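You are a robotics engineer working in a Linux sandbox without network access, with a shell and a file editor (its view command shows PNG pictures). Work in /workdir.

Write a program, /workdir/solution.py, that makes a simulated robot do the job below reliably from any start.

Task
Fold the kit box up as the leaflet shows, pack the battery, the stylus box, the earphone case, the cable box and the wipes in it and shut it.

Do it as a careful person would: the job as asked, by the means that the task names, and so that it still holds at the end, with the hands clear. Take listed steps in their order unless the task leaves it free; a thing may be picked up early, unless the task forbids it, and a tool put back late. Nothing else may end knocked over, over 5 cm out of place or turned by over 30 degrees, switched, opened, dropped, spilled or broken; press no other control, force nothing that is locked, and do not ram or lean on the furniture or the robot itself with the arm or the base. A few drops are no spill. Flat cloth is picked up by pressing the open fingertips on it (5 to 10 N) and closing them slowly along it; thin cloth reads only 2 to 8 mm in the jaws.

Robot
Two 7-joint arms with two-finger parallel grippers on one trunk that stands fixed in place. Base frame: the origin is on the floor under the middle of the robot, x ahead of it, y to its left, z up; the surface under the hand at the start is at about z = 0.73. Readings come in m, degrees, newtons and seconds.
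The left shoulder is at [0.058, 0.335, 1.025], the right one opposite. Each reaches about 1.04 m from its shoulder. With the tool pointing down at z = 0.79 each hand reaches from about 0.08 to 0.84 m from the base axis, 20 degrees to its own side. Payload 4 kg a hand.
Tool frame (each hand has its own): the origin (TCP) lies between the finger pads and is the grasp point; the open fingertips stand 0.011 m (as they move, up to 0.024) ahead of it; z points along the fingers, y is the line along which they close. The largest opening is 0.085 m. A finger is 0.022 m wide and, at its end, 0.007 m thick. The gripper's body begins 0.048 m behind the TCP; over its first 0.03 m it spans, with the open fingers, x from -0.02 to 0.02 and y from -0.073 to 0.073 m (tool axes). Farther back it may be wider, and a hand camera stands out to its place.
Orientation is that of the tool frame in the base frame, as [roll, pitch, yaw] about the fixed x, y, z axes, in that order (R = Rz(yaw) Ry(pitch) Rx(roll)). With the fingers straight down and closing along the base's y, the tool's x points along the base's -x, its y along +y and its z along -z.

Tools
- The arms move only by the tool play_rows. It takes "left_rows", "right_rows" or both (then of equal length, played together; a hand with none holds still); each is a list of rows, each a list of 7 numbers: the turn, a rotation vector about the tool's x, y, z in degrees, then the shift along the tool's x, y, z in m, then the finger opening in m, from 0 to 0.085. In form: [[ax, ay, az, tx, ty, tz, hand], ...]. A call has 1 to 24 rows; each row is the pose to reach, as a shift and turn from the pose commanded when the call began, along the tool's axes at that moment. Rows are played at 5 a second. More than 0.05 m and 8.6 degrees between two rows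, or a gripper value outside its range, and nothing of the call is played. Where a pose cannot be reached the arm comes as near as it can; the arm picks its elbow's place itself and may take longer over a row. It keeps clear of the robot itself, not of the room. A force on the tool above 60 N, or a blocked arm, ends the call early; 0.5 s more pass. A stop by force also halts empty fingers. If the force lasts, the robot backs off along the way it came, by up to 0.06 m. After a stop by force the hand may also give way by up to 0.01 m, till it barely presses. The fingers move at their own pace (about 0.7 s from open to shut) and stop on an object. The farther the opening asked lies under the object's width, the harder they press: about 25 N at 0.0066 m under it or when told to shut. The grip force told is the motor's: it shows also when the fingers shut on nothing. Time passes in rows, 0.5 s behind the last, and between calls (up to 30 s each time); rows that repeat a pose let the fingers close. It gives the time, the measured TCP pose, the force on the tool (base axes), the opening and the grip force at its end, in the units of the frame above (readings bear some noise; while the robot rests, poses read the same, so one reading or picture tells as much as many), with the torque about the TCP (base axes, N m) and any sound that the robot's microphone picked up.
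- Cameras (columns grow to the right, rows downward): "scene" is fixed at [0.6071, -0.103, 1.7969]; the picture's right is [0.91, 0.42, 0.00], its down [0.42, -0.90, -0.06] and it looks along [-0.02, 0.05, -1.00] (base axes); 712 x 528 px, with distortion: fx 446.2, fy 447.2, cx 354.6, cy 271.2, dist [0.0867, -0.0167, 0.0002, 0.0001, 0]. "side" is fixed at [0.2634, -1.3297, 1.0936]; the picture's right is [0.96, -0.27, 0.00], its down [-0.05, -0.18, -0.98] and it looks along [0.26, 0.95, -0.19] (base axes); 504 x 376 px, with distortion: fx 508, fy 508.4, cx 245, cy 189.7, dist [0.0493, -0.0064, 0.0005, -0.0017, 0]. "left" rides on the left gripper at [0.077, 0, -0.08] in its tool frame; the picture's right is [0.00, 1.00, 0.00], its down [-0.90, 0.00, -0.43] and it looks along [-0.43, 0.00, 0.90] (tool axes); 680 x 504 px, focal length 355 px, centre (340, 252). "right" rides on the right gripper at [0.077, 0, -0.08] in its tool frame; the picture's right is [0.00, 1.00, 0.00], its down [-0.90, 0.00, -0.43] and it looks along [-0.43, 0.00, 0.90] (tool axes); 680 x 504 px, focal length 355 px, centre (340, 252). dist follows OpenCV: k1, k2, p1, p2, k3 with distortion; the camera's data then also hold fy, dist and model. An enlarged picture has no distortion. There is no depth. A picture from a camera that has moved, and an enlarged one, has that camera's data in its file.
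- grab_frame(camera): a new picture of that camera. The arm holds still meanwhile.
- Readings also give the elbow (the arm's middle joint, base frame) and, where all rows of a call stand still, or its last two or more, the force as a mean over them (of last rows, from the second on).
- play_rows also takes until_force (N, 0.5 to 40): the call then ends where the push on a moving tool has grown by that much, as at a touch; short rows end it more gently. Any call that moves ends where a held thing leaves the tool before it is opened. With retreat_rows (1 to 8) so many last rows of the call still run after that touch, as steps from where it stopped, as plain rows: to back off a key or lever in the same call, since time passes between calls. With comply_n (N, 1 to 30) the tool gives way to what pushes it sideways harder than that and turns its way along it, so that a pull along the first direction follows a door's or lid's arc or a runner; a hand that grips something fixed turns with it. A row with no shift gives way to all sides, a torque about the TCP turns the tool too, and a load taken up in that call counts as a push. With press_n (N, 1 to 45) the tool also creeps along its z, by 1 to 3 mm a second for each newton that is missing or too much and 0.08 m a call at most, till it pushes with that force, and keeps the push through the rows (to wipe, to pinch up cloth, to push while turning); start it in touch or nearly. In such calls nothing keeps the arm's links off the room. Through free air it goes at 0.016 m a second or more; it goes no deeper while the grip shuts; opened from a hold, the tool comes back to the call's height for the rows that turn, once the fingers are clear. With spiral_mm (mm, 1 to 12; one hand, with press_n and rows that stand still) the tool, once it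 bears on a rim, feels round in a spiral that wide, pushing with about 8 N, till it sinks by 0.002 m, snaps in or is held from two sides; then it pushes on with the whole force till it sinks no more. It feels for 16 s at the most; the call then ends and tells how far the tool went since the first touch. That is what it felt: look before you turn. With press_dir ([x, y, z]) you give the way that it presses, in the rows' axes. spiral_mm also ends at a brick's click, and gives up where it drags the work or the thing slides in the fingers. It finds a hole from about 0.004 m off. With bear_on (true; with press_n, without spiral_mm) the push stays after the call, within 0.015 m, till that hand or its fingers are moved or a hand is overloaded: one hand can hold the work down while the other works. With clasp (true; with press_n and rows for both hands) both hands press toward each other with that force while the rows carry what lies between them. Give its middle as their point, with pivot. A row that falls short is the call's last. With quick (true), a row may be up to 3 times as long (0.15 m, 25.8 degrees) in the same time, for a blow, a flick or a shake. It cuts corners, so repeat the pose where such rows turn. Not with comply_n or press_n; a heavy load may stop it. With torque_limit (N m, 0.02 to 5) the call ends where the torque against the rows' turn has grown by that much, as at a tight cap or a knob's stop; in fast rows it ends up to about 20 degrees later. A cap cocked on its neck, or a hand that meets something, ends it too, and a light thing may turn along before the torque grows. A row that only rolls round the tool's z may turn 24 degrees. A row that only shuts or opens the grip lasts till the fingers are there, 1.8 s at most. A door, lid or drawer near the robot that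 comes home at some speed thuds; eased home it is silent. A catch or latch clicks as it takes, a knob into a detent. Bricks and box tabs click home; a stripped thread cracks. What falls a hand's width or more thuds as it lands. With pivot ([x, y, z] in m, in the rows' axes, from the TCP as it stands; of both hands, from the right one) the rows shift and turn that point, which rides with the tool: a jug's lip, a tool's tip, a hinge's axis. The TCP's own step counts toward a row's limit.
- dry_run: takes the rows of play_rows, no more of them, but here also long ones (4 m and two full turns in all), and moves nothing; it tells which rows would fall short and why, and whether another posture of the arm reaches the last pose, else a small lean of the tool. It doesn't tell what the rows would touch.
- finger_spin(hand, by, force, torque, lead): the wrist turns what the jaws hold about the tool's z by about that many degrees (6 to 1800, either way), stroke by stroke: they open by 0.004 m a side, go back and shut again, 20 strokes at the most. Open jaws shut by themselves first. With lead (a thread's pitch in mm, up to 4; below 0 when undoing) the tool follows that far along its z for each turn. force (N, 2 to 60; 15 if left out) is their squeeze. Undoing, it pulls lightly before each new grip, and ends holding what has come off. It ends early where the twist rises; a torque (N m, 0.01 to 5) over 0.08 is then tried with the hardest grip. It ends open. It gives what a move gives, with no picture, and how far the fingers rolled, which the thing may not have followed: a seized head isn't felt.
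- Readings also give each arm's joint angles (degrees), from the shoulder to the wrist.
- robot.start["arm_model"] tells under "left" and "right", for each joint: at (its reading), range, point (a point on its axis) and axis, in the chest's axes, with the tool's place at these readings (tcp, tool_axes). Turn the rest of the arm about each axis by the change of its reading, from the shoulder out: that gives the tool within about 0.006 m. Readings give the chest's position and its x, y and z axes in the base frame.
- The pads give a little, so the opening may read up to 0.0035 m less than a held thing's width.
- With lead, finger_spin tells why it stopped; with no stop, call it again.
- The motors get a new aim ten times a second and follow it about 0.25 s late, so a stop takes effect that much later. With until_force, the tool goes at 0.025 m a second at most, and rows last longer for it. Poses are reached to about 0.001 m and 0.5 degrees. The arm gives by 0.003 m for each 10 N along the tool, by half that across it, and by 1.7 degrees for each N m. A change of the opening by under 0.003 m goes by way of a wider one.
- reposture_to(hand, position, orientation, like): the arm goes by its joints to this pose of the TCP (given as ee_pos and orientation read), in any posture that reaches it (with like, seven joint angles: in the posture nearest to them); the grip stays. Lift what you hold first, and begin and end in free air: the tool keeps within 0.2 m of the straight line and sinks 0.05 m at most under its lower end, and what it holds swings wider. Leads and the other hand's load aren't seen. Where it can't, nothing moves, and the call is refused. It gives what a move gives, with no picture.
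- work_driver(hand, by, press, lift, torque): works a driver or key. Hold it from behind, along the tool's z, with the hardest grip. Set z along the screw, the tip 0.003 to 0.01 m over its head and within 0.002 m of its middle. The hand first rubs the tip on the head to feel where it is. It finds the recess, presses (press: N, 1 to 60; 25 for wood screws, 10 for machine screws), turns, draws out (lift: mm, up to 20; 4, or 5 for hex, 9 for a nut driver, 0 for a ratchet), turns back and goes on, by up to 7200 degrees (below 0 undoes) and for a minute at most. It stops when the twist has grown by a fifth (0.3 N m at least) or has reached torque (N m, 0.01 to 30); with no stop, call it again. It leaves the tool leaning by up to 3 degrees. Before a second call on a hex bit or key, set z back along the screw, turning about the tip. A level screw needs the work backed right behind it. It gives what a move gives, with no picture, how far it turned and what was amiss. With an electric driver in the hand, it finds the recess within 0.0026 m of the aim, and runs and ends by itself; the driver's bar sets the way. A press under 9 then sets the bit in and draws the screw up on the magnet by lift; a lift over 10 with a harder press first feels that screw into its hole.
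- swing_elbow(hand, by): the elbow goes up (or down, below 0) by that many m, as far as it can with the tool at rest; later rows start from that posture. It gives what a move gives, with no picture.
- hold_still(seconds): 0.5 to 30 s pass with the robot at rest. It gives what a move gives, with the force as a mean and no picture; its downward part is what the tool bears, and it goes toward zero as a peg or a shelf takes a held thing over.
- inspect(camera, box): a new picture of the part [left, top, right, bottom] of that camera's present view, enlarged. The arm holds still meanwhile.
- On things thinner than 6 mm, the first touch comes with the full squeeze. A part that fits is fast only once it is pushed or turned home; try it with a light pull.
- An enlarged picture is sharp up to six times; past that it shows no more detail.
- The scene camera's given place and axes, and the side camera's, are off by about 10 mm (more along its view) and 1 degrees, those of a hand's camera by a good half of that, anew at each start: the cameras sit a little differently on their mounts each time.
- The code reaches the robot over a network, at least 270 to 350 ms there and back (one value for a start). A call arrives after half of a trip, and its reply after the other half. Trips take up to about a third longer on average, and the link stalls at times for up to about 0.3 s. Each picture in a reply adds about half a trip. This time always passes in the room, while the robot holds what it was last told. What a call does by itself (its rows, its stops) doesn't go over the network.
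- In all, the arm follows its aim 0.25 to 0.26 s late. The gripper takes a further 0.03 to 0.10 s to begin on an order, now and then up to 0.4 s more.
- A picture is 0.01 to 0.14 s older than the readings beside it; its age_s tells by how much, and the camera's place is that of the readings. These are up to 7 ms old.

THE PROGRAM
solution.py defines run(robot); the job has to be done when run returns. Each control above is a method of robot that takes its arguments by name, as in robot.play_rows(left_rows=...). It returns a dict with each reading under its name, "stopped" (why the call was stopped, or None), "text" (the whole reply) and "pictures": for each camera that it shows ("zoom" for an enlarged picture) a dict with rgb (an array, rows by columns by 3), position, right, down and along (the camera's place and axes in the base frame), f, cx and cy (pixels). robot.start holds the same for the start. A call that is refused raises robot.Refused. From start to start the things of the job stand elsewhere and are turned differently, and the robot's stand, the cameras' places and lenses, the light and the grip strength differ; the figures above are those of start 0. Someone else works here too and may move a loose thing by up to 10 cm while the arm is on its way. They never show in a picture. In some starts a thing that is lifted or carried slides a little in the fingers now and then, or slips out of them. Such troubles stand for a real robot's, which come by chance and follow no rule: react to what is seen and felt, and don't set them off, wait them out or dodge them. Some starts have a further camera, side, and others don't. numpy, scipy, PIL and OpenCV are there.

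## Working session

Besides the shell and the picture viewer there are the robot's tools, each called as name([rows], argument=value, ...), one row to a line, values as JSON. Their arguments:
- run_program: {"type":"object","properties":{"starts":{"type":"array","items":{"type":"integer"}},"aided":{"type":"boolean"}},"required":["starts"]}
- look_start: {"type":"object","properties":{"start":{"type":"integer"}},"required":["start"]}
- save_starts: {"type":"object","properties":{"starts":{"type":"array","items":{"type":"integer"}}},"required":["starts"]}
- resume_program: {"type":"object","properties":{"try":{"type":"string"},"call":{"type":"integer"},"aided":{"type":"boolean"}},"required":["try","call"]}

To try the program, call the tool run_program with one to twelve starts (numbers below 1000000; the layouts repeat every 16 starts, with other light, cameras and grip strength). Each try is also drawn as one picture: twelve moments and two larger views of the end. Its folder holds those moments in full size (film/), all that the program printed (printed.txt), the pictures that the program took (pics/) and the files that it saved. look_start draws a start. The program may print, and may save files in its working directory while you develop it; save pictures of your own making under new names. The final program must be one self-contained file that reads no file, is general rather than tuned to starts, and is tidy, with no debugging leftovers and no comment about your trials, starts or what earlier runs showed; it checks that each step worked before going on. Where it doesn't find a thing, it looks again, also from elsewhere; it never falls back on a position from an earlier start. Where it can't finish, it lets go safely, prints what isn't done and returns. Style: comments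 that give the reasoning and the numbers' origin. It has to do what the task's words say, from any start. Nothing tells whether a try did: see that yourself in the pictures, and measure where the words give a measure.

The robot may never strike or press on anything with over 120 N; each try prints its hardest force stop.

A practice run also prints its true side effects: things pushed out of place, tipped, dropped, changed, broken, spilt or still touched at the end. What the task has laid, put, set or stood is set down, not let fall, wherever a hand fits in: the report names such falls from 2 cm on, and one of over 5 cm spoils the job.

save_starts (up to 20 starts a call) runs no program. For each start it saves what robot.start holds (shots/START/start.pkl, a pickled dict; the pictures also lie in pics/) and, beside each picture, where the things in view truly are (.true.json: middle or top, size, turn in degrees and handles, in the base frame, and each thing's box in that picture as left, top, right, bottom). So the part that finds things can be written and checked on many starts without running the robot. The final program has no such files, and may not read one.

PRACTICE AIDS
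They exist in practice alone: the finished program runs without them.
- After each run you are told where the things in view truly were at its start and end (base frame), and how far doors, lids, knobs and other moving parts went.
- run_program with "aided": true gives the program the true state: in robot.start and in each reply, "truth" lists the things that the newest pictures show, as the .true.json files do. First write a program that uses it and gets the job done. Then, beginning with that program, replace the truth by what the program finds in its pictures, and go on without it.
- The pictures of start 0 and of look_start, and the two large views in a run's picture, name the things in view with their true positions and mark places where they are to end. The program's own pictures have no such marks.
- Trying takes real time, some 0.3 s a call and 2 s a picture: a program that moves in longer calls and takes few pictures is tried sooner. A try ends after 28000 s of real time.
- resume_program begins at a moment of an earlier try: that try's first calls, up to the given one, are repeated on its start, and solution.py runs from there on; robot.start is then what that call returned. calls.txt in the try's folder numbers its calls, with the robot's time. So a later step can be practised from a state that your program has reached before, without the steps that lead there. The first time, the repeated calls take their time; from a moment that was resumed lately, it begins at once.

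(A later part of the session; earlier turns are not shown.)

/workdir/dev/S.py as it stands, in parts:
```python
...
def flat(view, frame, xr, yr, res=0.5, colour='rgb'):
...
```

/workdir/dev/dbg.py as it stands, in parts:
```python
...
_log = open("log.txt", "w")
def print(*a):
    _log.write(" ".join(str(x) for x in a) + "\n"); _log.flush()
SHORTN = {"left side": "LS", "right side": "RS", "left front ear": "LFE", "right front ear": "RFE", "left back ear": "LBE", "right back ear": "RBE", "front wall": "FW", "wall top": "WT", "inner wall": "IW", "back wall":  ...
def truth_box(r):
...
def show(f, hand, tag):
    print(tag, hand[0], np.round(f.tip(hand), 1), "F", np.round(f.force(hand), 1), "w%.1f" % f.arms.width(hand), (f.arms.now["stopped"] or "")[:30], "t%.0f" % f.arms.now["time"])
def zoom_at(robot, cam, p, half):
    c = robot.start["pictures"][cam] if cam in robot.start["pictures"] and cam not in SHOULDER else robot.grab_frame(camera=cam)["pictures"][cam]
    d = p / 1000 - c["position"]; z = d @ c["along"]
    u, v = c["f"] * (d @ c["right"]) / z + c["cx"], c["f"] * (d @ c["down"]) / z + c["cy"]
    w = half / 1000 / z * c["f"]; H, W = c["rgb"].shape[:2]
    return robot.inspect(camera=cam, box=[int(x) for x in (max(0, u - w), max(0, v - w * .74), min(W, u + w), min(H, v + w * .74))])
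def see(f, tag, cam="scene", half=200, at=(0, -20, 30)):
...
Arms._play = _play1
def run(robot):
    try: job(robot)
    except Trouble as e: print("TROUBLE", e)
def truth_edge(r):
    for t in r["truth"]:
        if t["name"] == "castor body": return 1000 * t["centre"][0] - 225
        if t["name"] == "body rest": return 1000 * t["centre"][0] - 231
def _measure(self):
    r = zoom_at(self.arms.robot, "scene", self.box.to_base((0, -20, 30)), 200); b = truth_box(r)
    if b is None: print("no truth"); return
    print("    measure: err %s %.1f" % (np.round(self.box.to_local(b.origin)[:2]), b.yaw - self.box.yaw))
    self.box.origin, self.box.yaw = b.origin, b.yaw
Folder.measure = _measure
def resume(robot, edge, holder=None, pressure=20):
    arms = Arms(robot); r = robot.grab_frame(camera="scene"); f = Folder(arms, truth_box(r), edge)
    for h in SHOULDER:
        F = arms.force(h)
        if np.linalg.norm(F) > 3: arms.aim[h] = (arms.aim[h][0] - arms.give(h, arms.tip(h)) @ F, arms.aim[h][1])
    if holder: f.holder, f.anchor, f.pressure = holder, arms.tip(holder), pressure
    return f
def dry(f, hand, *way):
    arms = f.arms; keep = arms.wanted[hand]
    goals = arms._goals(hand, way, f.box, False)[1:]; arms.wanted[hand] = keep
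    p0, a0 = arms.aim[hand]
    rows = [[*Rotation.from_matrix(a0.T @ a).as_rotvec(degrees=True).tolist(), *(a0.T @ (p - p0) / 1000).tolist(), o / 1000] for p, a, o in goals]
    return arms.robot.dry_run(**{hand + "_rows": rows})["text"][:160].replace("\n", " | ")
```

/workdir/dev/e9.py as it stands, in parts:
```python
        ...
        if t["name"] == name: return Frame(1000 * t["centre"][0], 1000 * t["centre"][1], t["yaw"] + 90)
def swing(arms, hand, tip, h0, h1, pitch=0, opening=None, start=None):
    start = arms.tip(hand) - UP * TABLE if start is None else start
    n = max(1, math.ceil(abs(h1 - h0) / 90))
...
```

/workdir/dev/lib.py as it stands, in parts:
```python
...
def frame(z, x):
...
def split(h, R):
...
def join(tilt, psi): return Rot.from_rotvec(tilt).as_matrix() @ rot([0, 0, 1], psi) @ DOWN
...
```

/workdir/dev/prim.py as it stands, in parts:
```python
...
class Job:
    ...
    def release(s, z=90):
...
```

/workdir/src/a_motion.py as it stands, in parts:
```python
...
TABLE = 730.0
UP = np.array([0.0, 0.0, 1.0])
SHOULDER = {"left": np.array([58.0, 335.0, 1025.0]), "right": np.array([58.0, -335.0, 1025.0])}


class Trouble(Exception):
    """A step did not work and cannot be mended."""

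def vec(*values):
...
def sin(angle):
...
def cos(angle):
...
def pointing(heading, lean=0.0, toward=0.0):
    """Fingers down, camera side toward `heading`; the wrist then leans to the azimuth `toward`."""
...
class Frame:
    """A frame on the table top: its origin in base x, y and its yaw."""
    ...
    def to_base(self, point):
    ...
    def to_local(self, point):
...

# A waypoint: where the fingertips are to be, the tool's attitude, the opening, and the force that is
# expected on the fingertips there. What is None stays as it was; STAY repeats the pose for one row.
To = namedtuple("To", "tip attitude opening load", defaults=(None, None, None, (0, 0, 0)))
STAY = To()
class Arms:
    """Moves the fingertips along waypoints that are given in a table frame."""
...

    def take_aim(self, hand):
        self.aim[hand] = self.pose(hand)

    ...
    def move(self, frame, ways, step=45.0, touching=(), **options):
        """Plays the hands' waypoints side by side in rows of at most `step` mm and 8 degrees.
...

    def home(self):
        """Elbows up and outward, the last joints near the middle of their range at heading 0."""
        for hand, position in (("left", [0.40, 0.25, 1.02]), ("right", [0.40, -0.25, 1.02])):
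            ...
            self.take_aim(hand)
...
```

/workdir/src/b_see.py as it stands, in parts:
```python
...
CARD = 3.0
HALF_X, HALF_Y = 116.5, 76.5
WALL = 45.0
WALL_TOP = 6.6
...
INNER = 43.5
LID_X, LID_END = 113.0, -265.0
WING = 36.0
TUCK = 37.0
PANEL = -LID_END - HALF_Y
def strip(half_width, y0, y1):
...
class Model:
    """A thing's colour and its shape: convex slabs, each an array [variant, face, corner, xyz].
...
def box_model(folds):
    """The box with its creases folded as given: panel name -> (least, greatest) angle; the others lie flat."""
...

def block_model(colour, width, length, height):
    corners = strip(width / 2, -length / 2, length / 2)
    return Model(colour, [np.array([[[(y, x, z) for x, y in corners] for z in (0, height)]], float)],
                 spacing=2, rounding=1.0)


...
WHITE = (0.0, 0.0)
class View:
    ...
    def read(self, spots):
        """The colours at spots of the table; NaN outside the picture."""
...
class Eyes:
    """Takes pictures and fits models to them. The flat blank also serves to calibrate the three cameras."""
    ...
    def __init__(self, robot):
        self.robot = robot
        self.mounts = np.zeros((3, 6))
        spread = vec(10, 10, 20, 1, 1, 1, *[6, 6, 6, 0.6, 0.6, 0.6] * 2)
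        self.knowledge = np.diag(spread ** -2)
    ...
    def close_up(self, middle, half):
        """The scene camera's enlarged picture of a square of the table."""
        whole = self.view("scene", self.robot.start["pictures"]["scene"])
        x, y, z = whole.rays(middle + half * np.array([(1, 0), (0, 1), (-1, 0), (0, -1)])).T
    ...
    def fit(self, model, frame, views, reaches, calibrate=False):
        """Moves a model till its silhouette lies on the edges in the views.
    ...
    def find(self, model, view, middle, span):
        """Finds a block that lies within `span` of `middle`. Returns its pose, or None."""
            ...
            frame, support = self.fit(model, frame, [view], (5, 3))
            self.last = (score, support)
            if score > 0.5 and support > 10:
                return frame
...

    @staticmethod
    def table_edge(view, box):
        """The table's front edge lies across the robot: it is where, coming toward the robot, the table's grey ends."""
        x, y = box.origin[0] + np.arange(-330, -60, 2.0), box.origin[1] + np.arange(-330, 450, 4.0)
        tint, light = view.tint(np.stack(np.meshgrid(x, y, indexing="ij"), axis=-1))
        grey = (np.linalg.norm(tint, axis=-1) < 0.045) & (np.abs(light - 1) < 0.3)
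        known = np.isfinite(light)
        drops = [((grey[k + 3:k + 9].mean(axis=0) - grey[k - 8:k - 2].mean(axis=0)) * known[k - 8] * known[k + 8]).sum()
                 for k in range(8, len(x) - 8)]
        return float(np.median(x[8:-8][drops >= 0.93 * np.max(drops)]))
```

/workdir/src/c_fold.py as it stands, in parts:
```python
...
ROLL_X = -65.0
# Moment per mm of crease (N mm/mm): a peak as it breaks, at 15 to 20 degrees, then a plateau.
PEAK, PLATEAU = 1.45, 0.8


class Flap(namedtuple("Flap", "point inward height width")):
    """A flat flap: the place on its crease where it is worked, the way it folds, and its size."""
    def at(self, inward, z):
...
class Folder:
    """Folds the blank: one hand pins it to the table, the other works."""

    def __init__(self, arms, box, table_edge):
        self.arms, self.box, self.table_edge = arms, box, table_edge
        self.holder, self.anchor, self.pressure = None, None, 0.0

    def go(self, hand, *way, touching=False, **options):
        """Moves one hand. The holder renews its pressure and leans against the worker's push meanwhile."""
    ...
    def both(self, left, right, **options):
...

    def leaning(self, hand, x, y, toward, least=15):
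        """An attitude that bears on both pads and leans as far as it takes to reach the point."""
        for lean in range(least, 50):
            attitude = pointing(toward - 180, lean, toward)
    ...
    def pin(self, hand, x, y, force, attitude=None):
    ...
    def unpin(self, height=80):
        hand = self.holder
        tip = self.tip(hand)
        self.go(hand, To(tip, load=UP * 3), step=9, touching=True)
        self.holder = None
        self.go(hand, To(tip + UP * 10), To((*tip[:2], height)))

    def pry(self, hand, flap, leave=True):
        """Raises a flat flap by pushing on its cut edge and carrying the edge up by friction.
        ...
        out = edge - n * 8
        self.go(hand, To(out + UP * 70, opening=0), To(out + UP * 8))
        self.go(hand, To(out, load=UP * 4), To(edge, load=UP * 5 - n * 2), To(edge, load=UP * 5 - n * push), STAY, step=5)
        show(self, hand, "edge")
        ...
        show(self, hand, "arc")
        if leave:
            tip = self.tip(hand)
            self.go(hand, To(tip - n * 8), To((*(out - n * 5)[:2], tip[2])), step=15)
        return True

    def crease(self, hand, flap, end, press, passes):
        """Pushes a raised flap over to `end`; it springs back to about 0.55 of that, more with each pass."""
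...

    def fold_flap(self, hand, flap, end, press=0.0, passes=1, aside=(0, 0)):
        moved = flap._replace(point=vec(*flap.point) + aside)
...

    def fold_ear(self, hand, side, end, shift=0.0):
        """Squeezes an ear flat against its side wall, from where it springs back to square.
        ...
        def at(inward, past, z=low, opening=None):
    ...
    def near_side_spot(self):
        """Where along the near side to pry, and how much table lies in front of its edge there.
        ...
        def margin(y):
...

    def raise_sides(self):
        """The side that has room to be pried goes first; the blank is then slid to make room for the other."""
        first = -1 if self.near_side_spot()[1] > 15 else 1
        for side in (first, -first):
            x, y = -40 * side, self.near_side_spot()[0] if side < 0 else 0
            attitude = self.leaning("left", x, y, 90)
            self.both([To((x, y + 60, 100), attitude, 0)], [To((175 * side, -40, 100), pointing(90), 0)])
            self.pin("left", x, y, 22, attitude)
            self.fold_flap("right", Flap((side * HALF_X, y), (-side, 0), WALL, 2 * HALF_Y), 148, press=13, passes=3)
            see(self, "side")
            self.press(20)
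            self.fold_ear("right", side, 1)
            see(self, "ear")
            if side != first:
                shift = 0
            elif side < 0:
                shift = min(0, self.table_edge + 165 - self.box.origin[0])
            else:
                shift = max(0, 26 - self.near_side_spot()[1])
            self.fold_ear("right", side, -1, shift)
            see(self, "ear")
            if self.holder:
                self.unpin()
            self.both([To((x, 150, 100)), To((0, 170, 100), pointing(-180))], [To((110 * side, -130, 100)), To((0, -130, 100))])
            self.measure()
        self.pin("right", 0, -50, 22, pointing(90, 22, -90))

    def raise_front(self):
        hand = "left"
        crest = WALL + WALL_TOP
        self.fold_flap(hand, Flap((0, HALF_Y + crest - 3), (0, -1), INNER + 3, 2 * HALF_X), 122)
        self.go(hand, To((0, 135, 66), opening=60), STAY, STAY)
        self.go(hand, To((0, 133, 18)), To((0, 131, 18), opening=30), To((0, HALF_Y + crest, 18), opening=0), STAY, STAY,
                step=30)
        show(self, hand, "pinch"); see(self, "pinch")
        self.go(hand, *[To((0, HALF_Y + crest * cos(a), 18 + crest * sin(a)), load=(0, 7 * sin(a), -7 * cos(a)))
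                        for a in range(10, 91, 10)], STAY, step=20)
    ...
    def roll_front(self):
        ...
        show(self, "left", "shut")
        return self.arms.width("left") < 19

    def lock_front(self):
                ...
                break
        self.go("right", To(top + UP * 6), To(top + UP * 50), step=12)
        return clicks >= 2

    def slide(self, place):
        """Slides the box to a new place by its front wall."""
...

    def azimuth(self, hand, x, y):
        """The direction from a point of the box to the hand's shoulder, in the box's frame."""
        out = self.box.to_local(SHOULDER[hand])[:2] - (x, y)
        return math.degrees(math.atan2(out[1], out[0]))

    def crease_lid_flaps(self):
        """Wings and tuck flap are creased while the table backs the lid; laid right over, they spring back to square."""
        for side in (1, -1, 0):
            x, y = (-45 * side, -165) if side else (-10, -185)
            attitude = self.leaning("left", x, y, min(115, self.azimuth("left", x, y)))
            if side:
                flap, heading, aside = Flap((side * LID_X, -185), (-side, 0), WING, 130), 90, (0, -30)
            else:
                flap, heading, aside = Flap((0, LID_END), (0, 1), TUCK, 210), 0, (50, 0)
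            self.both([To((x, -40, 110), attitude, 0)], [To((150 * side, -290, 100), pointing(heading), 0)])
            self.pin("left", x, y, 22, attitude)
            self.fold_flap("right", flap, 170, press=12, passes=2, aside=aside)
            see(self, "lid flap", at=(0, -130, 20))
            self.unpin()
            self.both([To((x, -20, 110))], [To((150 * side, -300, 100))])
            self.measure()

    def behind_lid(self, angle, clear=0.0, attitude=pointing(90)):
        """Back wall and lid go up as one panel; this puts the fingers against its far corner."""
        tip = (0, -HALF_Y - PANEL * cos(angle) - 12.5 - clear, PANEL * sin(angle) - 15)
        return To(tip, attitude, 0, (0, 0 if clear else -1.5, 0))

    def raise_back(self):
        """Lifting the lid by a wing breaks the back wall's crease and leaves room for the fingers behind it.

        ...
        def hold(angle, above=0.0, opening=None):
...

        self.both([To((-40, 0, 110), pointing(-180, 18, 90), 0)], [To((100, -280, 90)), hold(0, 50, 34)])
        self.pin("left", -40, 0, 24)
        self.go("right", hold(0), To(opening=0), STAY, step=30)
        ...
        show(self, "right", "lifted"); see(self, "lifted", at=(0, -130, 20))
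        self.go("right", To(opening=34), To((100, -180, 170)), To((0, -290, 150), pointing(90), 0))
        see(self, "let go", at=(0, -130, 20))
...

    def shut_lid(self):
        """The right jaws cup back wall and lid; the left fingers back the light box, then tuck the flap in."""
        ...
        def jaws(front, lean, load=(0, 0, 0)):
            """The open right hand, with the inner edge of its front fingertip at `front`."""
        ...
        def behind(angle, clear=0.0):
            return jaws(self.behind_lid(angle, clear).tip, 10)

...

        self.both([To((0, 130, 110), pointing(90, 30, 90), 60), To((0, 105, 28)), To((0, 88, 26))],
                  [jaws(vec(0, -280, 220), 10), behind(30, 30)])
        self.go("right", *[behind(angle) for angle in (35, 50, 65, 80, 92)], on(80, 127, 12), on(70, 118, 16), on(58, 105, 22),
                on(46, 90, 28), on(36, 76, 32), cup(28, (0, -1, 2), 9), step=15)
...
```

View /workdir/start0/pics/000_side.png

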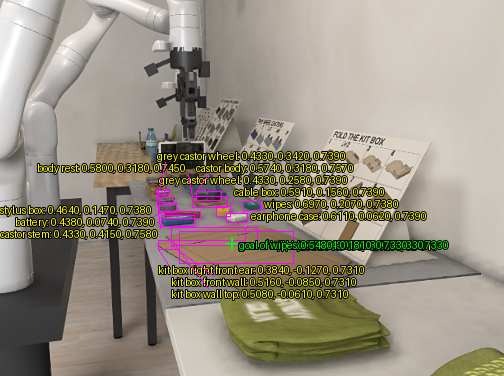

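```bash
cd /workdir && cp -r src dev/src_ctx4 && python3 - <<'EOF'
import re
# ---------------- a_motion
s=open('src/a_motion.py').read()
s=s.replace('''SHOULDER = {"left": np.array([58.0, 335.0, 1025.0]), "right": np.array([58.0, -335.0, 1025.0])}
''','''SHOULDER = {"left": np.array([58.0, 335.0, 1025.0]), "right": np.array([58.0, -335.0, 1025.0])}
OTHER = {"left": "right", "right": "left"}
# Headings of the hand that its last joint allows, with some margin.
HEADINGS = {"left": (-205, 105), "right": (-95, 205)}
''')
s=s.replace('''# A waypoint: where''','''BASE = Frame()

# A waypoint: where''')
s=s.replace('''    def take_aim(self, hand):''','''    def heading(self, hand):
        attitude = self.wanted[hand]
        heading = math.degrees(math.atan2(attitude[1, 0] + attitude[0, 1], attitude[0, 0] - attitude[1, 1]))
        middle = np.mean(HEADINGS[hand])
        return middle + (heading - middle + 180) % 360 - 180

    def swing(self, hand, start, end, heading, lean=0.0, toward=0.0, opening=None):
        """Waypoints that turn the hand to a heading the way that its last joint can go, which may be the long one."""
        first = self.heading(hand)
        count = 1 + int(abs(heading - first) / 120)
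        return [To(start + (vec(*end) - start) * share, pointing(first + (heading - first) * share, lean * share, toward), opening)
                for share in np.arange(1, count + 1) / count]

    def take_aim(self, hand):''')
s=s.replace('''    def home(self):''','''    def rise(self, hand, height):
        """Lifts the fingertips straight up to at least that height over the table, and tells where they then are."""
        tip = BASE.to_local(self.tip(hand))
        if tip[2] < height - 5:
            tip[2] = height
            self.move(BASE, {hand: [To(tip)]})
        return tip

    def home(self):''')
open('src/a_motion.py','w').write(s)

# ---------------- b_see
s=open('src/b_see.py').read()
s=s.replace('''def block_model(colour, width, length, height):
    corners = strip(width / 2, -length / 2, length / 2)
    return Model(colour, [np.array([[[(y, x, z) for x, y in corners] for z in (0, height)]], float)],
                 spacing=2, rounding=1.0)''','''def block_model(thing, base=CARD / 2):
    """A thing that lies along its frame's X; by default it may lie on the table or on the card."""
    width, length, height = thing.size
    slab = [[(x, y, base + z) for x, y in strip(length / 2, -width / 2, width / 2)] for z in (0, height)]
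    return Model(thing.colour, [np.array([slab], float)], spacing=2, rounding=1.0)''')
i=s.index('    @staticmethod\n    def table_edge')
s=s[:i]+'''    @staticmethod
    def table_edge(views, box):
        """The table's front edge lies across the robot: coming from the blank, it is the first line where grey ends."""
        x, y = box.origin[0] + np.arange(-330, -60, 2.0), box.origin[1] + np.arange(-330, 450, 4.0)
        votes = 0
        for view in views:
            tint, light = view.tint(np.stack(np.meshgrid(x, y, indexing="ij"), axis=-1))
            grey = (np.linalg.norm(tint, axis=-1) < 0.045) & (np.abs(light - 1) < 0.3)
            looks = cv2.blur(np.dstack([4 * tint, light]), (5, 1))
            steps = np.nan_to_num(np.linalg.norm(looks[4:-4] - looks[:-8], axis=-1)).clip(0.05, 0.25) - 0.05
            votes = votes + (steps * (grey[5:-3] & grey[8:])).sum(axis=1)
        lines = np.flatnonzero(votes >= 0.6 * votes.max())
        return float(x[2 + lines[lines >= lines[-1] - 5]].mean())
'''
s=s.replace("            self.last = (score, support)\n","            note(\"find\", score, support)\n")
open('src/b_see.py','w').write(s)

# ---------------- c_fold
s=open('src/c_fold.py').read()
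s=s.replace('''    def __init__(self, arms, box, table_edge):
        self.arms, self.box, self.table_edge = arms, box, table_edge
        self.holder, self.anchor, self.pressure = None, None, 0.0
''','''    def __init__(self, arms, eyes):
        self.arms, self.eyes = arms, eyes
        self.box, self.table_edge, self.folds = None, None, {}
        self.holder, self.anchor, self.pressure = None, None, 0.0

    def search(self, views):
        """Looks for the box all over the table in the first view, and fits it in all of them."""
        model = box_model(self.folds)
        score, box = views[0].search(model, vec(500, -120), vec(280, 330), range(-48, 49, 3))
        box, support = self.eyes.fit(model, box, views[:1], (12, 5))
        note("search", score, support)
        if score < 0.3 or support < SURE:
            return False
        self.box = self.eyes.fit(model, box, views, (30, 12, 5, 3), calibrate=not self.folds)[0]
        check(self, "found")
        return True

    def survey(self):
        """Finds the blank and the table's edge, from the start and again with the hands at home."""
        first = [self.eyes.view(camera, self.arms.robot.start["pictures"][camera]) for camera in Eyes.CAMERAS]
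        self.search(first)
        self.arms.home()
        second = [self.eyes.view(camera) for camera in Eyes.CAMERAS]
        if not self.search(second):
            self.find_again()
        self.table_edge = self.eyes.table_edge([self.eyes.view(view.camera, view.picture) for view in first + second], self.box)
        check(self, "edge")

    def find_again(self):
        self.arms.park()
        if not self.search([self.eyes.view("scene")]):
            raise Trouble("the box cannot be seen")

    def measure(self):
        """Corrects the box's pose from the three cameras. Returns False if it is not near where it was."""
        views = [self.eyes.close_up(self.box.to_base((0, -60, 0))[:2], 300), self.eyes.view("left"), self.eyes.view("right")]
        model, before = box_model(self.folds), self.box
        self.box, support = self.eyes.fit(model, before, views, (14, 6, 3), calibrate=not self.folds)
        fill = views[0].search(model, self.box.origin[:2], vec(0, 0), [self.box.yaw])[0]
        note("measure", support, fill, *before.to_local(self.box.origin)[:2], self.box.yaw - before.yaw)
        check(self, "measured")
        if support < SURE:
            self.find_again()
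        return np.linalg.norm(self.box.origin - before.origin) < 20 and support >= SURE

    def look_from(self, **poses):
        """Brings the hands to poses over the box and measures it; if it has moved, they follow it and look again."""
        for _ in range(4):
            self.arms.move(self.box, {hand: [pose] for hand, pose in poses.items()})
            if self.measure():
                return
        raise Trouble("the box cannot be measured")
''')
s=s.replace('''PEAK, PLATEAU = 1.45, 0.8
''','''PEAK, PLATEAU = 1.45, 0.8
# A pose of the box counts when this many mm of its outline bear it out in every direction.
SURE = 100
''')
i=s.index('    def fold_flap('); j=s.index('    def fold_ear(')
s=s[:i]+'''    def fold_flap(self, hand, heading, flap, spot, toward, end, press=0.0, passes=1, aside=(0, 0)):
        """Folds a flap with one hand while the other, leaning `toward`, pins the blank at `spot` and stays there."""
        holder = OTHER[hand]
        for attempt in range(4):
            attitude = self.leaning(holder, *spot, toward)
            self.look_from(**{holder: To((spot[0] + 40 * cos(toward), spot[1] + 40 * sin(toward), 100), attitude, 0),
                              hand: To(flap.at(-flap.height - 14, 100), pointing(heading), 0)})
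            self.pin(holder, *spot, 22, attitude)
            # A flap that an earlier attempt left half raised offers no edge, but can be pushed over.
            if self.pry(hand, flap) or attempt:
                if self.crease(hand, flap._replace(point=vec(*flap.point) + aside), end, press, passes):
                    return
            self.arms.rise(hand, 100)
            self.unpin(100)
        raise Trouble("a flap could not be folded up")

'''+s[j:]
s=s.replace('''    def leaning(self, hand, x, y, toward, least=15):''','''    def leaning(self, hand, x, y, toward):''')
s=s.replace("for lean in range(least, 50):","for lean in range(15 if hand == \"left\" else 22, 50):")
s=s.replace("def pry(self, hand, flap, leave=True):","def pry(self, hand, flap):")
s=s.replace('''        if leave:
            tip = self.tip(hand)
            self.go(hand, To(tip - n * 8), To((*(out - n * 5)[:2], tip[2])), step=15)
''','''        tip = self.tip(hand)
        self.go(hand, To(tip - n * 8), To((*(out - n * 5)[:2], tip[2])), step=15)
''')
s=s.replace('''        self.go(hand, To(out + UP * 70, opening=0), To(out + UP * 8))
''','''        self.go(hand, To(out + UP * 8))
''')
i=s.index('    def raise_sides('); j=s.index('        self.go(hand, To((0, 135, 66), opening=60)')
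s=s[:i]+'''    def raise_sides(self):
        """The side that has room to be pried goes first; the blank is then slid to make room for the other."""
        self.look_from(left=To((0, 90, 190), pointing(-90), 0), right=To((0, -200, 190), pointing(90), 0))
        first = -1 if self.near_side_spot()[1] > 22 else 1
        for side in (first, -first):
            x, y = -40 * side, self.near_side_spot()[0] if side < 0 else 0
            self.fold_flap("right", 90, Flap((side * HALF_X, y), (-side, 0), WALL, 2 * HALF_Y), (x, y), 90, 148, press=13, passes=3)
            see(self, "side")
            self.press(20)
            self.fold_ear("right", side, 1)
            if side != first:
                shift = 0
            elif side < 0:
                shift = min(0, self.table_edge + 176 - self.box.origin[0])
            else:
                shift = max(0, 34 - self.near_side_spot()[1])
            self.fold_ear("right", side, -1, shift)
            self.folds.update({("side", side): (74, 92), ("front ear", side): (85, 110), ("back ear", side): (85, 110)})
            see(self, "ear")
            if self.holder:
                self.unpin()
            self.both([To((x, 150, 100))], [To((110 * side, -130, 100))])

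    def raise_front(self):
        """The inner wall is folded up first; it is then the handle by which the front wall is raised."""
        hand = "left"
        crest = WALL + WALL_TOP
        self.look_from(left=To((0, 170, 100), pointing(-180)), right=To((0, -130, 100)))
        # A thing may lie right at the blank's edge. Coming off the card, the fingers edge it aside rather than land on it.
        self.go(hand, To((0, 160, 40)), To((0, 160, 10)), To((0, 194, 10)), To((0, 188, 40)), step=15)
        self.fold_flap(hand, -180, Flap((0, HALF_Y + crest - 3), (0, -1), INNER + 3, 2 * HALF_X), (0, -50), -90, 122)
'''+s[j:]
s=s.replace('''        show(self, hand, "pinch"); see(self, "pinch")
        self.go(hand, *[To((0, HALF_Y + crest * cos(a)''','''        show(self, hand, "pinch")
        self.go(hand, *[To((0, HALF_Y + crest * cos(a)''')
s=s.replace('''        return self.arms.width("left") < 19
''','''        see(self, "rolled")
        if self.arms.width("left") > 19:
            raise Trouble("the front wall did not roll over")
''')
s=s.replace('''        self.go("right", To(top + UP * 6), To(top + UP * 50), step=12)
        return clicks >= 2
''','''        self.go("right", To(top + UP * 6), To(top + UP * 60), step=12)
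        see(self, "locked")
        if clicks < 2:
            raise Trouble("the front wall's tabs did not click home")
        self.folds.update({"front wall": (88, 92), "wall top": (90, 90), "inner wall": (90, 90)})
''')
i=s.index('    def slide('); j=s.index('    def azimuth(')
s=s[:i]+'''    def square_up(self):
        """Slides the box by its front wall to where both wings have table beside them and both hands reach the lid."""
        self.go("right", To((60, -120, 110)), To((0, -250, 110), pointing(90)))
        grip = To((ROLL_X, 73, 22), pointing(-180))
        self.go("left", grip, To(opening=0), STAY)
        front = self.box.to_base((0, HALF_Y, 0))[1] + max(0, 45 - abs(self.box.yaw))
        self.box = Frame(np.clip(480, self.table_edge + 191, self.table_edge + 223), front - HALF_Y, 0)
        self.go("left", grip, STAY, step=15)
        self.go("left", To(opening=34), To((ROLL_X, 73, 100)), To((0, 60, 110), pointing(-110)))

'''+s[j:]
i=s.index('    def crease_lid_flaps('); j=s.index('    def raise_back(')
s=s[:i]+'''    def crease_lid_flaps(self):
        """Wings and tuck flap are creased while the table backs the lid.

        Laid right over, the wings spring back to square. The tuck flap is left short of that: the lid has no catch,
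        and only the flap's push on the front wall keeps it shut.
        """
        for side in (1, -1):
            spot = (-45 * side, -165)
            self.fold_flap("right", 90, Flap((side * LID_X, -185), (-side, 0), WING, 130), spot, self.azimuth("left", *spot),
                           170, press=12, passes=2, aside=(0, -30))
            self.folds["wing", side] = (88, 102)
            see(self, "wing", at=(0, -130, 20))
            self.unpin(100)
            self.both([To((0, -100, 110))], [To((110 * side, -260, 100))])
        self.fold_flap("right", 0, Flap((0, LID_END), (0, 1), TUCK, 210), (-10, -185), self.azimuth("left", -10, -185), 105)
        self.folds["tuck flap"] = (50, 70)
        see(self, "flap", at=(0, -130, 20))
        self.unpin(100)

    def behind_lid(self, angle, offset):
        """Back wall and lid go up as one panel; this is a point `offset` behind its far corner and 20 mm lower."""
        return vec(0, -HALF_Y - PANEL * cos(angle) - offset, PANEL * sin(angle) - 20)

'''+s[j:]
s=s.replace('''        """The direction from a point of the box to the hand's shoulder, in the box's frame."""
        out = self.box.to_local(SHOULDER[hand])[:2] - (x, y)
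        return math.degrees(math.atan2(out[1], out[0]))''','''        """The way for the hand to lean over a point of the box: toward its shoulder, but not over the near wing."""
        out = self.box.to_local(SHOULDER[hand])[:2] - (x, y)
        return min(115, math.degrees(math.atan2(out[1], out[0])))''')
s=s.replace('''        self.both([To((-40, 0, 110), pointing(-180, 18, 90), 0)], [To((100, -280, 90)), hold(0, 50, 34)])
''','''        def push(angle, offset=8.0):
            """The fingers lean away, so that they bear on the lid's corner and clear the flap that sticks out there."""
            return To(self.behind_lid(angle, offset), pointing(90, 25, -90), 0, (0, -1.5, 0))

        self.both([To((-40, 0, 110), pointing(-180, 18, 90), 0)], [To((100, -280, 100))])
        self.look_from(left=To((-40, 0, 110)), right=hold(0, 60, 34))
''')
i=s.index('        self.go("right", To(opening=34), To((100, -180, 170))'); j=s.index('    def shut_lid(')
s=s[:i]+'''        self.go("right", To(opening=34), To((100, -180, 170)), To((0, -310, 150), pointing(90, 25, -90), 0))
        see(self, "let go", at=(0, -130, 20))
        self.go("right", push(12, 35))
        self.go("right", *[push(angle) for angle in np.linspace(12, 94, 8)], STAY, STAY, step=20)
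        show(self, "right", "back"); see(self, "back", at=(0, -130, 20))
        self.go("right", *[push(angle, 15) for angle in (75, 60, 45)], To((0, -290, 120)), To((0, -300, 240), pointing(0)), step=30)
        self.unpin(120)
        self.folds.update({"back wall": (25, 60), "lid": (-2, 20)})
        see(self, "rest", at=(0, -130, 20))

'''+s[j:]
s=s.replace("return jaws(self.behind_lid(angle, clear).tip, 10)","return jaws(self.behind_lid(angle, 12.5 + clear) + UP * 5, 10)")
s=s.replace('''        self.both([To((0, 130, 110), pointing(90, 30, 90), 60), To((0, 105, 28)), To((0, 88, 26))],
                  [jaws(vec(0, -280, 220), 10), behind(30, 30)])
''','''        self.arms.travel("left", self.box, (0, 130, 110), 90, 30, 90, 60)
        self.arms.travel("right", self.box, (0, -320, 240), 0)
        self.look_from(left=To((0, 130, 110)), right=jaws(vec(0, -280, 220), 10))
        self.both([To((0, 105, 28)), To((0, 88, 26))], [behind(30, 30)])
''')
open('src/c_fold.py','w').write(s)

s=open('src/a_motion.py').read()
i=s.index('    def swing('); j=s.index('    def take_aim(')
s=s[:i]+s[j:]
s=s.replace('''    def home(self):''','''    def travel(self, hand, frame, tip, heading, lean=0.0, toward=0.0, opening=None):
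        """Goes straight to a point and turns the way that the last joint can go, which may be the long way round."""
        start, first = frame.to_local(self.tip(hand)), self.heading(hand) - frame.yaw
        count = 1 + int(abs(heading - first) / 120)
        way = []
        for share in np.arange(1, count + 1) / count:
            back = (heading - first) * (share - 1)
            way.append(To(start + (tip - start) * share, pointing(heading + back, lean, toward + back), opening))
        return self.move(frame, {hand: way})

    def park(self, hands=SHOULDER):
        """Takes the hands high up and to their own sides, out of the scene camera's view of the work."""
        for hand in hands:
            self.rise(hand, 250)
            side = np.sign(SHOULDER[hand][1])
            self.travel(hand, BASE, (380, 420 * side, 290), -90 * side)

    def home(self):''')
open('src/a_motion.py','w').write(s)
EOF
cat > src/d_pack.py <<'EOF'


# The things to pack, with their width, length and height, and where each goes: the middle in the box's frame
# and the direction of its length. Fingers need 17 mm beside a thing and 29 mm toward a wall, so the long things
# lie along the back, where the wall leans away, and the short ones in a row in front of them, 23 mm apart.
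Thing = namedtuple("Thing", "name colour size place lengthwise")
THINGS = (Thing("battery", (-0.29, 0.41), (44, 88, 19), (-56, -32), 0),
          Thing("stylus box", (0.9, -0.05), (24, 105, 17), (48, -40), 0),
          Thing("earphone case", WHITE, (42, 52, 19), (-64, 26), 90),
          Thing("cable box", (0.3, -0.76), (38, 66, 18), (64, 17), 90),
          Thing("wipes", (-0.57, 0.0), (40, 56, 17), (0, 25), 90))
# Heights of the fingertips: when they grip a thing on the table, and when they carry it over the 48 mm walls.
GRIP, CARRY = 4.0, 66.0


class Packer:
    """Puts the things into the open box, looking before each grip and after each release."""

    def __init__(self, folder):
        self.folder, self.arms, self.eyes = folder, folder.arms, folder.eyes
        self.hand = None

    def overview(self):
        """Where each thing lies according to the scene camera; None for those it does not show."""
        self.arms.park([self.hand] if self.hand else SHOULDER)
        self.hand = None
        middle = vec(self.folder.table_edge + 205, self.folder.box.origin[1] + 200)
        view = self.eyes.close_up(middle, 430)
        return {thing: self.eyes.find(block_model(thing), view, middle, vec(205, 360)) for thing in THINGS}

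    def search(self, thing):
        lying = self.overview()[thing]
        for y in (300, 100, 500):
            if lying is None:
                spot = vec(self.folder.table_edge + 190, self.folder.box.origin[1] + y)
                self.take("left")
                self.arms.travel("left", BASE, (*spot, 220), -90, opening=85)
                lying = self.eyes.find(block_model(thing), self.eyes.view("left"), spot, vec(220, 160))
        if lying is None:
            raise Trouble(f"the {thing.name} cannot be found")
        return lying

    def take(self, hand):
        """Only one hand at a time is over the table."""
        if self.hand not in (None, hand):
            self.arms.park([self.hand])
        self.hand = hand

    def plan(self, thing, lying):
        """Chooses the hand, its headings at both ends, and the pitch that lets it reach both.

        The pitch has to be the same at both ends for the thing to land flat. The hand's camera, which sticks out
        by 100 mm, has to stay off the leaflets: they stand 410 mm behind the table's edge and lean back by 1 in 2.
        """
        box, plans = self.folder.box, []
        ends = lying.to_base((0, 0, GRIP)), box.to_base((*thing.place, GRIP + CARD))
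        for hand, (low, high) in HEADINGS.items():
            picks, drops = ([h for h in yaw + np.arange(-540, 541, 180) if low <= h <= high]
                            for yaw in (lying.yaw, box.yaw + thing.lengthwise))
            for pick, drop, pitch in itertools.product(picks, drops, range(-24, 25, 4)):
                cost = abs(pitch) * (1 if pitch > 0 else 1.5) + abs(pick - drop) / 30 + 10 * (hand == "right")
                for tip, heading, weight in zip(ends, (pick, drop), (1.5, 6)):
                    attitude = pointing(heading, pitch, heading + 180)
                    span = np.linalg.norm(tip - 333 * attitude[:, 2] - SHOULDER[hand])
                    camera = BASE.to_local(tip + attitude @ (100, 0, -90))
                    cost += weight * max(0, span - 705, 265 - span)
                    cost += 4 * max(0, camera[0] - camera[2] / 2 - self.folder.table_edge - 385)
                plans.append((cost, hand, pick, drop, pitch))
        return min(plans)[1:]

    def fly(self, spot, height, heading, pitch, opening=None):
        """Moves the working hand over a spot; it turns only while it is well away from the leaflets."""
        arms, hand, limit = self.arms, self.hand, self.folder.table_edge + 300
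        here = BASE.to_local(arms.tip(hand))
        if here[0] > limit + 5 and not arms.move(BASE, {hand: [To((limit, *here[1:]))]}):
            return False
        # The raised lid stands up to 190 mm high behind the box.
        level = max(height, here[2]) if here[1] < self.folder.box.origin[1] - HALF_Y else min(here[2], height + 60)
        return (arms.travel(hand, BASE, (min(spot[0], limit), spot[1], level), heading, pitch, heading + 180, opening)
                and (level < height + 3 and spot[0] < limit or arms.move(BASE, {hand: [To((*spot[:2], height))]})))

    def look(self, thing):
        """Finds a thing within 130 mm of the working hand."""
        view = self.eyes.view(self.hand)
        return self.eyes.find(block_model(thing), view, self.arms.tip(self.hand)[:2], vec(130, 130))

    def packed(self, thing, lying, tolerance):
        """Wings and tuck flap come down 109 mm to either side and 63 mm in front of the middle."""
        if lying is None:
            return False
        width, length, _ = thing.size
        corners = self.folder.box.to_local(lying.to_base([(x, y, 0) for x, y in strip(length / 2, -width / 2, width / 2)]))
        astray = np.linalg.norm(corners[:, :2].mean(axis=0) - thing.place)
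        note("lies", thing.name, *corners[:, :2].mean(axis=0), (lying.yaw - self.folder.box.yaw - thing.lengthwise + 90) % 180 - 90)
        return astray < tolerance and np.abs(corners[:, 0]).max() < 108 and -70 < corners[:, 1].min() and corners[:, 1].max() < 62

    def grip(self, thing, lying, heading, pitch, along):
        """Grips a thing `along` from its middle and lifts it. Returns how high the fingertips were, or None."""
        arms, hand = self.arms, self.hand
        spot = lying.to_base((along, 0, 0)) - UP * TABLE
        arms.move(BASE, {hand: [To(spot + UP * 52, pointing(heading, pitch, heading + 180))]})
        arms.move(BASE, {hand: [To(spot + UP * GRIP)]}, until_force=5)
        height = BASE.to_local(arms.tip(hand))[2]
        arms.move(BASE, {hand: [To(spot + UP * height, opening=thing.size[0] - 9), STAY, STAY]})
        show(self.folder, hand, "grip")
        if not 12 < arms.width(hand) or arms.width(hand) < thing.size[0] - 6:
            return None
        return height if arms.move(BASE, {hand: [To(spot + UP * (height + CARRY - GRIP))]}, step=20) else None

    def lay(self, thing, heading, pitch, height):
        """Carries the thing to its place and sets it down by touch; a look shows whether it has slid in the fingers."""
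        arms, hand = self.arms, self.hand
        place = self.folder.box.to_base((*thing.place, 0)) - UP * TABLE
        if not self.fly(place, height + CARRY - GRIP, heading, pitch):
            return False
        tip = BASE.to_local(arms.tip(hand))
        held, support = self.eyes.fit(block_model(thing, tip[2] - height), Frame(*tip[:2], heading), [self.eyes.view(hand)], (20, 8, 3))
        note("held", support, *Frame(*tip[:2], heading).to_local(held.origin)[:2], held.yaw - heading)
        if support > 8:
            place[:2] += tip[:2] - held.origin[:2]
        if not arms.move(BASE, {hand: [To(place + UP * (height + 52))]}):
            return False
        arms.move(BASE, {hand: [To(place + UP * (height + CARD - 2))]}, until_force=4)
        show(self.folder, hand, "down")
        return BASE.to_local(arms.tip(hand))[2] < height + CARD + 8

    def let_go(self, thing):
        """The jaws open only a little, as the neighbours lie close."""
        tip = BASE.to_local(self.arms.tip(self.hand))
        self.arms.move(BASE, {self.hand: [To(tip, opening=thing.size[0] + 7), STAY, To(tip + UP * 25), To((*tip[:2], CARRY + 10))]}, step=25)

    def pack_thing(self, thing, lying):
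        misses = 0
        for attempt in range(10):
            lying = lying or self.search(thing)
            hand, pick, drop, pitch = self.plan(thing, lying)
            note("plan", thing.name, hand, pick, drop, pitch)
            self.take(hand)
            among_others = np.abs(self.folder.box.to_local(lying.origin)[:2] / (HALF_X, HALF_Y)).max() < 1
            self.fly(lying.origin, CARRY, pick, pitch, thing.size[0] + (9 if among_others else 18))
            expected, lying = lying, self.look(thing)
            check(self.folder, thing.name, lying)
            if lying is None:
                continue
            turned = (lying.yaw - expected.yaw + 90) % 180 - 90
            if np.linalg.norm(lying.origin - expected.origin) > 20 or abs(turned) > 15:
                continue
            height = self.grip(thing, lying, pick + turned, pitch, (0, 0.2, -0.2)[misses % 3] * thing.size[1])
            misses += height is None
            laid = height is not None and self.lay(thing, drop, pitch, height)
            self.let_go(thing)
            lying = self.look(thing)
            check(self.folder, thing.name, lying)
            if laid and self.packed(thing, lying, 8 + 4 * attempt):
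                return
        raise Trouble(f"the {thing.name} could not be packed")

    def pack(self):
        """Packs the things in the task's order, then checks from above that each is still in its place."""
        for _ in range(4):
            found = self.overview()
            if not self.folder.measure():
                self.hand = None
            astray = [thing for thing in THINGS if not self.packed(thing, found[thing], 60)]
            if not astray:
                return
            for thing in astray:
                self.pack_thing(thing, found[thing])
        raise Trouble("not all things stay in the box")
EOF
cat > src/e_main.py <<'EOF'


def run(robot):
    folder = Folder(Arms(robot), Eyes(robot))
    steps = [("find the blank", folder.survey),
             ("fold up the sides and ears", folder.raise_sides),
             ("raise the front wall", folder.raise_front),
             ("roll the front wall over", folder.roll_front),
             ("lock the front wall", folder.lock_front),
             ("square up the box", folder.square_up),
             ("crease the lid's flaps", folder.crease_lid_flaps),
             ("raise the back wall", folder.raise_back),
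             ("pack the things", Packer(folder).pack),
             ("shut the lid", folder.shut_lid)]
    try:
        while steps:
            stage(folder, steps[0][0])
            steps[0][1]()
            steps.pop(0)
        print("The box is folded, packed and shut.")
    except (Trouble, robot.Refused) as trouble:
        print(f"Stopped: {trouble}. Not done: {', '.join(name for name, _ in steps)}.")
EOF
python3 - <<'EOF'
s=open('/workdir/dev/dbg.py').read()
i=s.index('def run(robot):')
s=s[:i]+'''def truth_edge(r):
    for t in r.get("truth", []):
        if t["name"] == "castor body": return 1000 * t["centre"][0] - 236
        if t["name"] == "body rest": return 1000 * t["centre"][0] - 242
def note(*a): print("  #", *["%.2f" % x if isinstance(x, (float, np.floating)) else x for x in a])
_seen = {}
_view0 = Eyes.view
def _view1(self, camera, picture=None):
    if picture is None:
        r = self.robot.grab_frame(camera=camera); picture = r["pictures"][camera]; _seen.update({t["name"]: t for t in r.get("truth", [])})
    return _view0(self, camera, picture)
Eyes.view = _view1
def check(f, tag, lying=0):
    T = {t["name"]: t for t in f.arms.robot.start.get("truth", [])}; T.update(_seen)
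    if not T: return
    if tag == "edge": print("    edge %.0f true %.0f" % (f.table_edge, truth_edge(f.arms.robot.start) or 0)); return
    if lying != 0:
        t = T.get(tag)
        if t: print("    ", tag, "none" if lying is None else "err %s %.1f" % (np.round(1000 * np.array(t["centre"][:2]) - lying.origin[:2], 1), (t["yaw"] - lying.yaw) % 180 - 90), "z", t["centre"][2], "tilt", t.get("tilt"))
        return
    b = truth_box({"truth": list(T.values())})
    print("    ", tag, "err %s %.1f" % (np.round(f.box.to_local(b.origin)[:2], 1), b.yaw - f.box.yaw), "at", np.round(f.box.origin[:2]), "%.1f" % f.box.yaw)
_calls = [0]
def stage(f, name):
    import pickle
    print("==", name, "t%.0f" % f.arms.now["time"])
    pickle.dump(dict(box=f.box and (*f.box.origin[:2], f.box.yaw), edge=f.table_edge, folds=f.folds, mounts=f.eyes.mounts, knowledge=f.eyes.knowledge, holder=f.holder, anchor=f.anchor, pressure=f.pressure,
                     aim=f.arms.aim, wanted=f.arms.wanted, opening=f.arms.opening, time=f.arms.now["time"], scene={k: v for k, v in f.eyes.scene.items() if k != "rgb"}), open("stage_%s.pkl" % name.split()[0] + "_" + name.split()[2][:4] if 0 else "stage_%s.pkl" % name.replace(" ", "_").replace("'", ""), "wb"))
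'''
s=s.replace('''def zoom_at(robot, cam, p, half):
    c = robot.start["pictures"][cam] if cam in robot.start["pictures"] and cam not in SHOULDER else robot.grab_frame(camera=cam)["pictures"][cam]''','''_cams = {}
def zoom_at(robot, cam, p, half):
    c = _cams[cam] = _cams.get(cam) or robot.grab_frame(camera=cam)["pictures"][cam]''')
s=s.replace('''def print(*a):
    _log''','''def print(*a):
    _log''')
s=s.replace('open("stage_%s.pkl" % name.split()[0] + "_" + name.split()[2][:4] if 0 else "stage_%s.pkl" % name.replace(" ", "_").replace("\'", ""), "wb")','open("stage_%s.pkl" % name.replace(" ", "_").replace("\'", ""), "wb")')
open('/workdir/dev/dbg.py','w').write(s)
s=open('/workdir/src/b_see.py').read()
s=s.replace('''        self.robot = robot
        self.mounts''','''        self.robot = robot
        self.scene = robot.start["pictures"]["scene"]
        self.mounts''')
s=s.replace('self.view("scene", self.robot.start["pictures"]["scene"])','self.view("scene", self.scene)')
open('/workdir/src/b_see.py','w').write(s)
EOF
cat > dev/full.py <<'EOF'
EOF
dev/mk full; python3 -m pyflakes solution.py 2>/dev/null | head; sed -n 1,12p runs/031_start12/calls.txt | cut -c1-200; cat runs/031_start12/pics/182_zoom.json; cat runs/031_start12/pics/181_scene.json
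```

```text
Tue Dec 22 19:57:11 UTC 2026
1 9.4 s reposture_to
2 18.6 s reposture_to
3 21.9 s play_rows
4 23.8 s play_rows
5 25.2 s play_rows
6 27.7 s play_rows
7 30.3 s play_rows
8 33.2 s play_rows
9 35.5 s play_rows
10 40.1 s play_rows
11 45.8 s play_rows
12 47.1 s play_rows
{"position": [0.4107, 0.0064, 1.7041], "right": [-0.5457, -0.838, 0.0], "down": [-0.8001, 0.521, -0.2972], "along": [0.2491, -0.1622, -0.9548], "f": 1793.1, "cx": 45.4, "cy": 305.0, "age_s": 0.115}{"position": [0.4107, 0.0064, 1.7041], "right": [-0.5457, -0.838, 0.0], "down": [-0.8001, 0.521, -0.2972], "along": [0.2491, -0.1622, -0.9548], "f": 621.1, "cx": 354.6, "cy": 271.2, "fy": 622.5, "dist": [0.0867, -0.0167, 0.0002, 0.0001, 0], "model": "radial", "age_s": 0.069}
```

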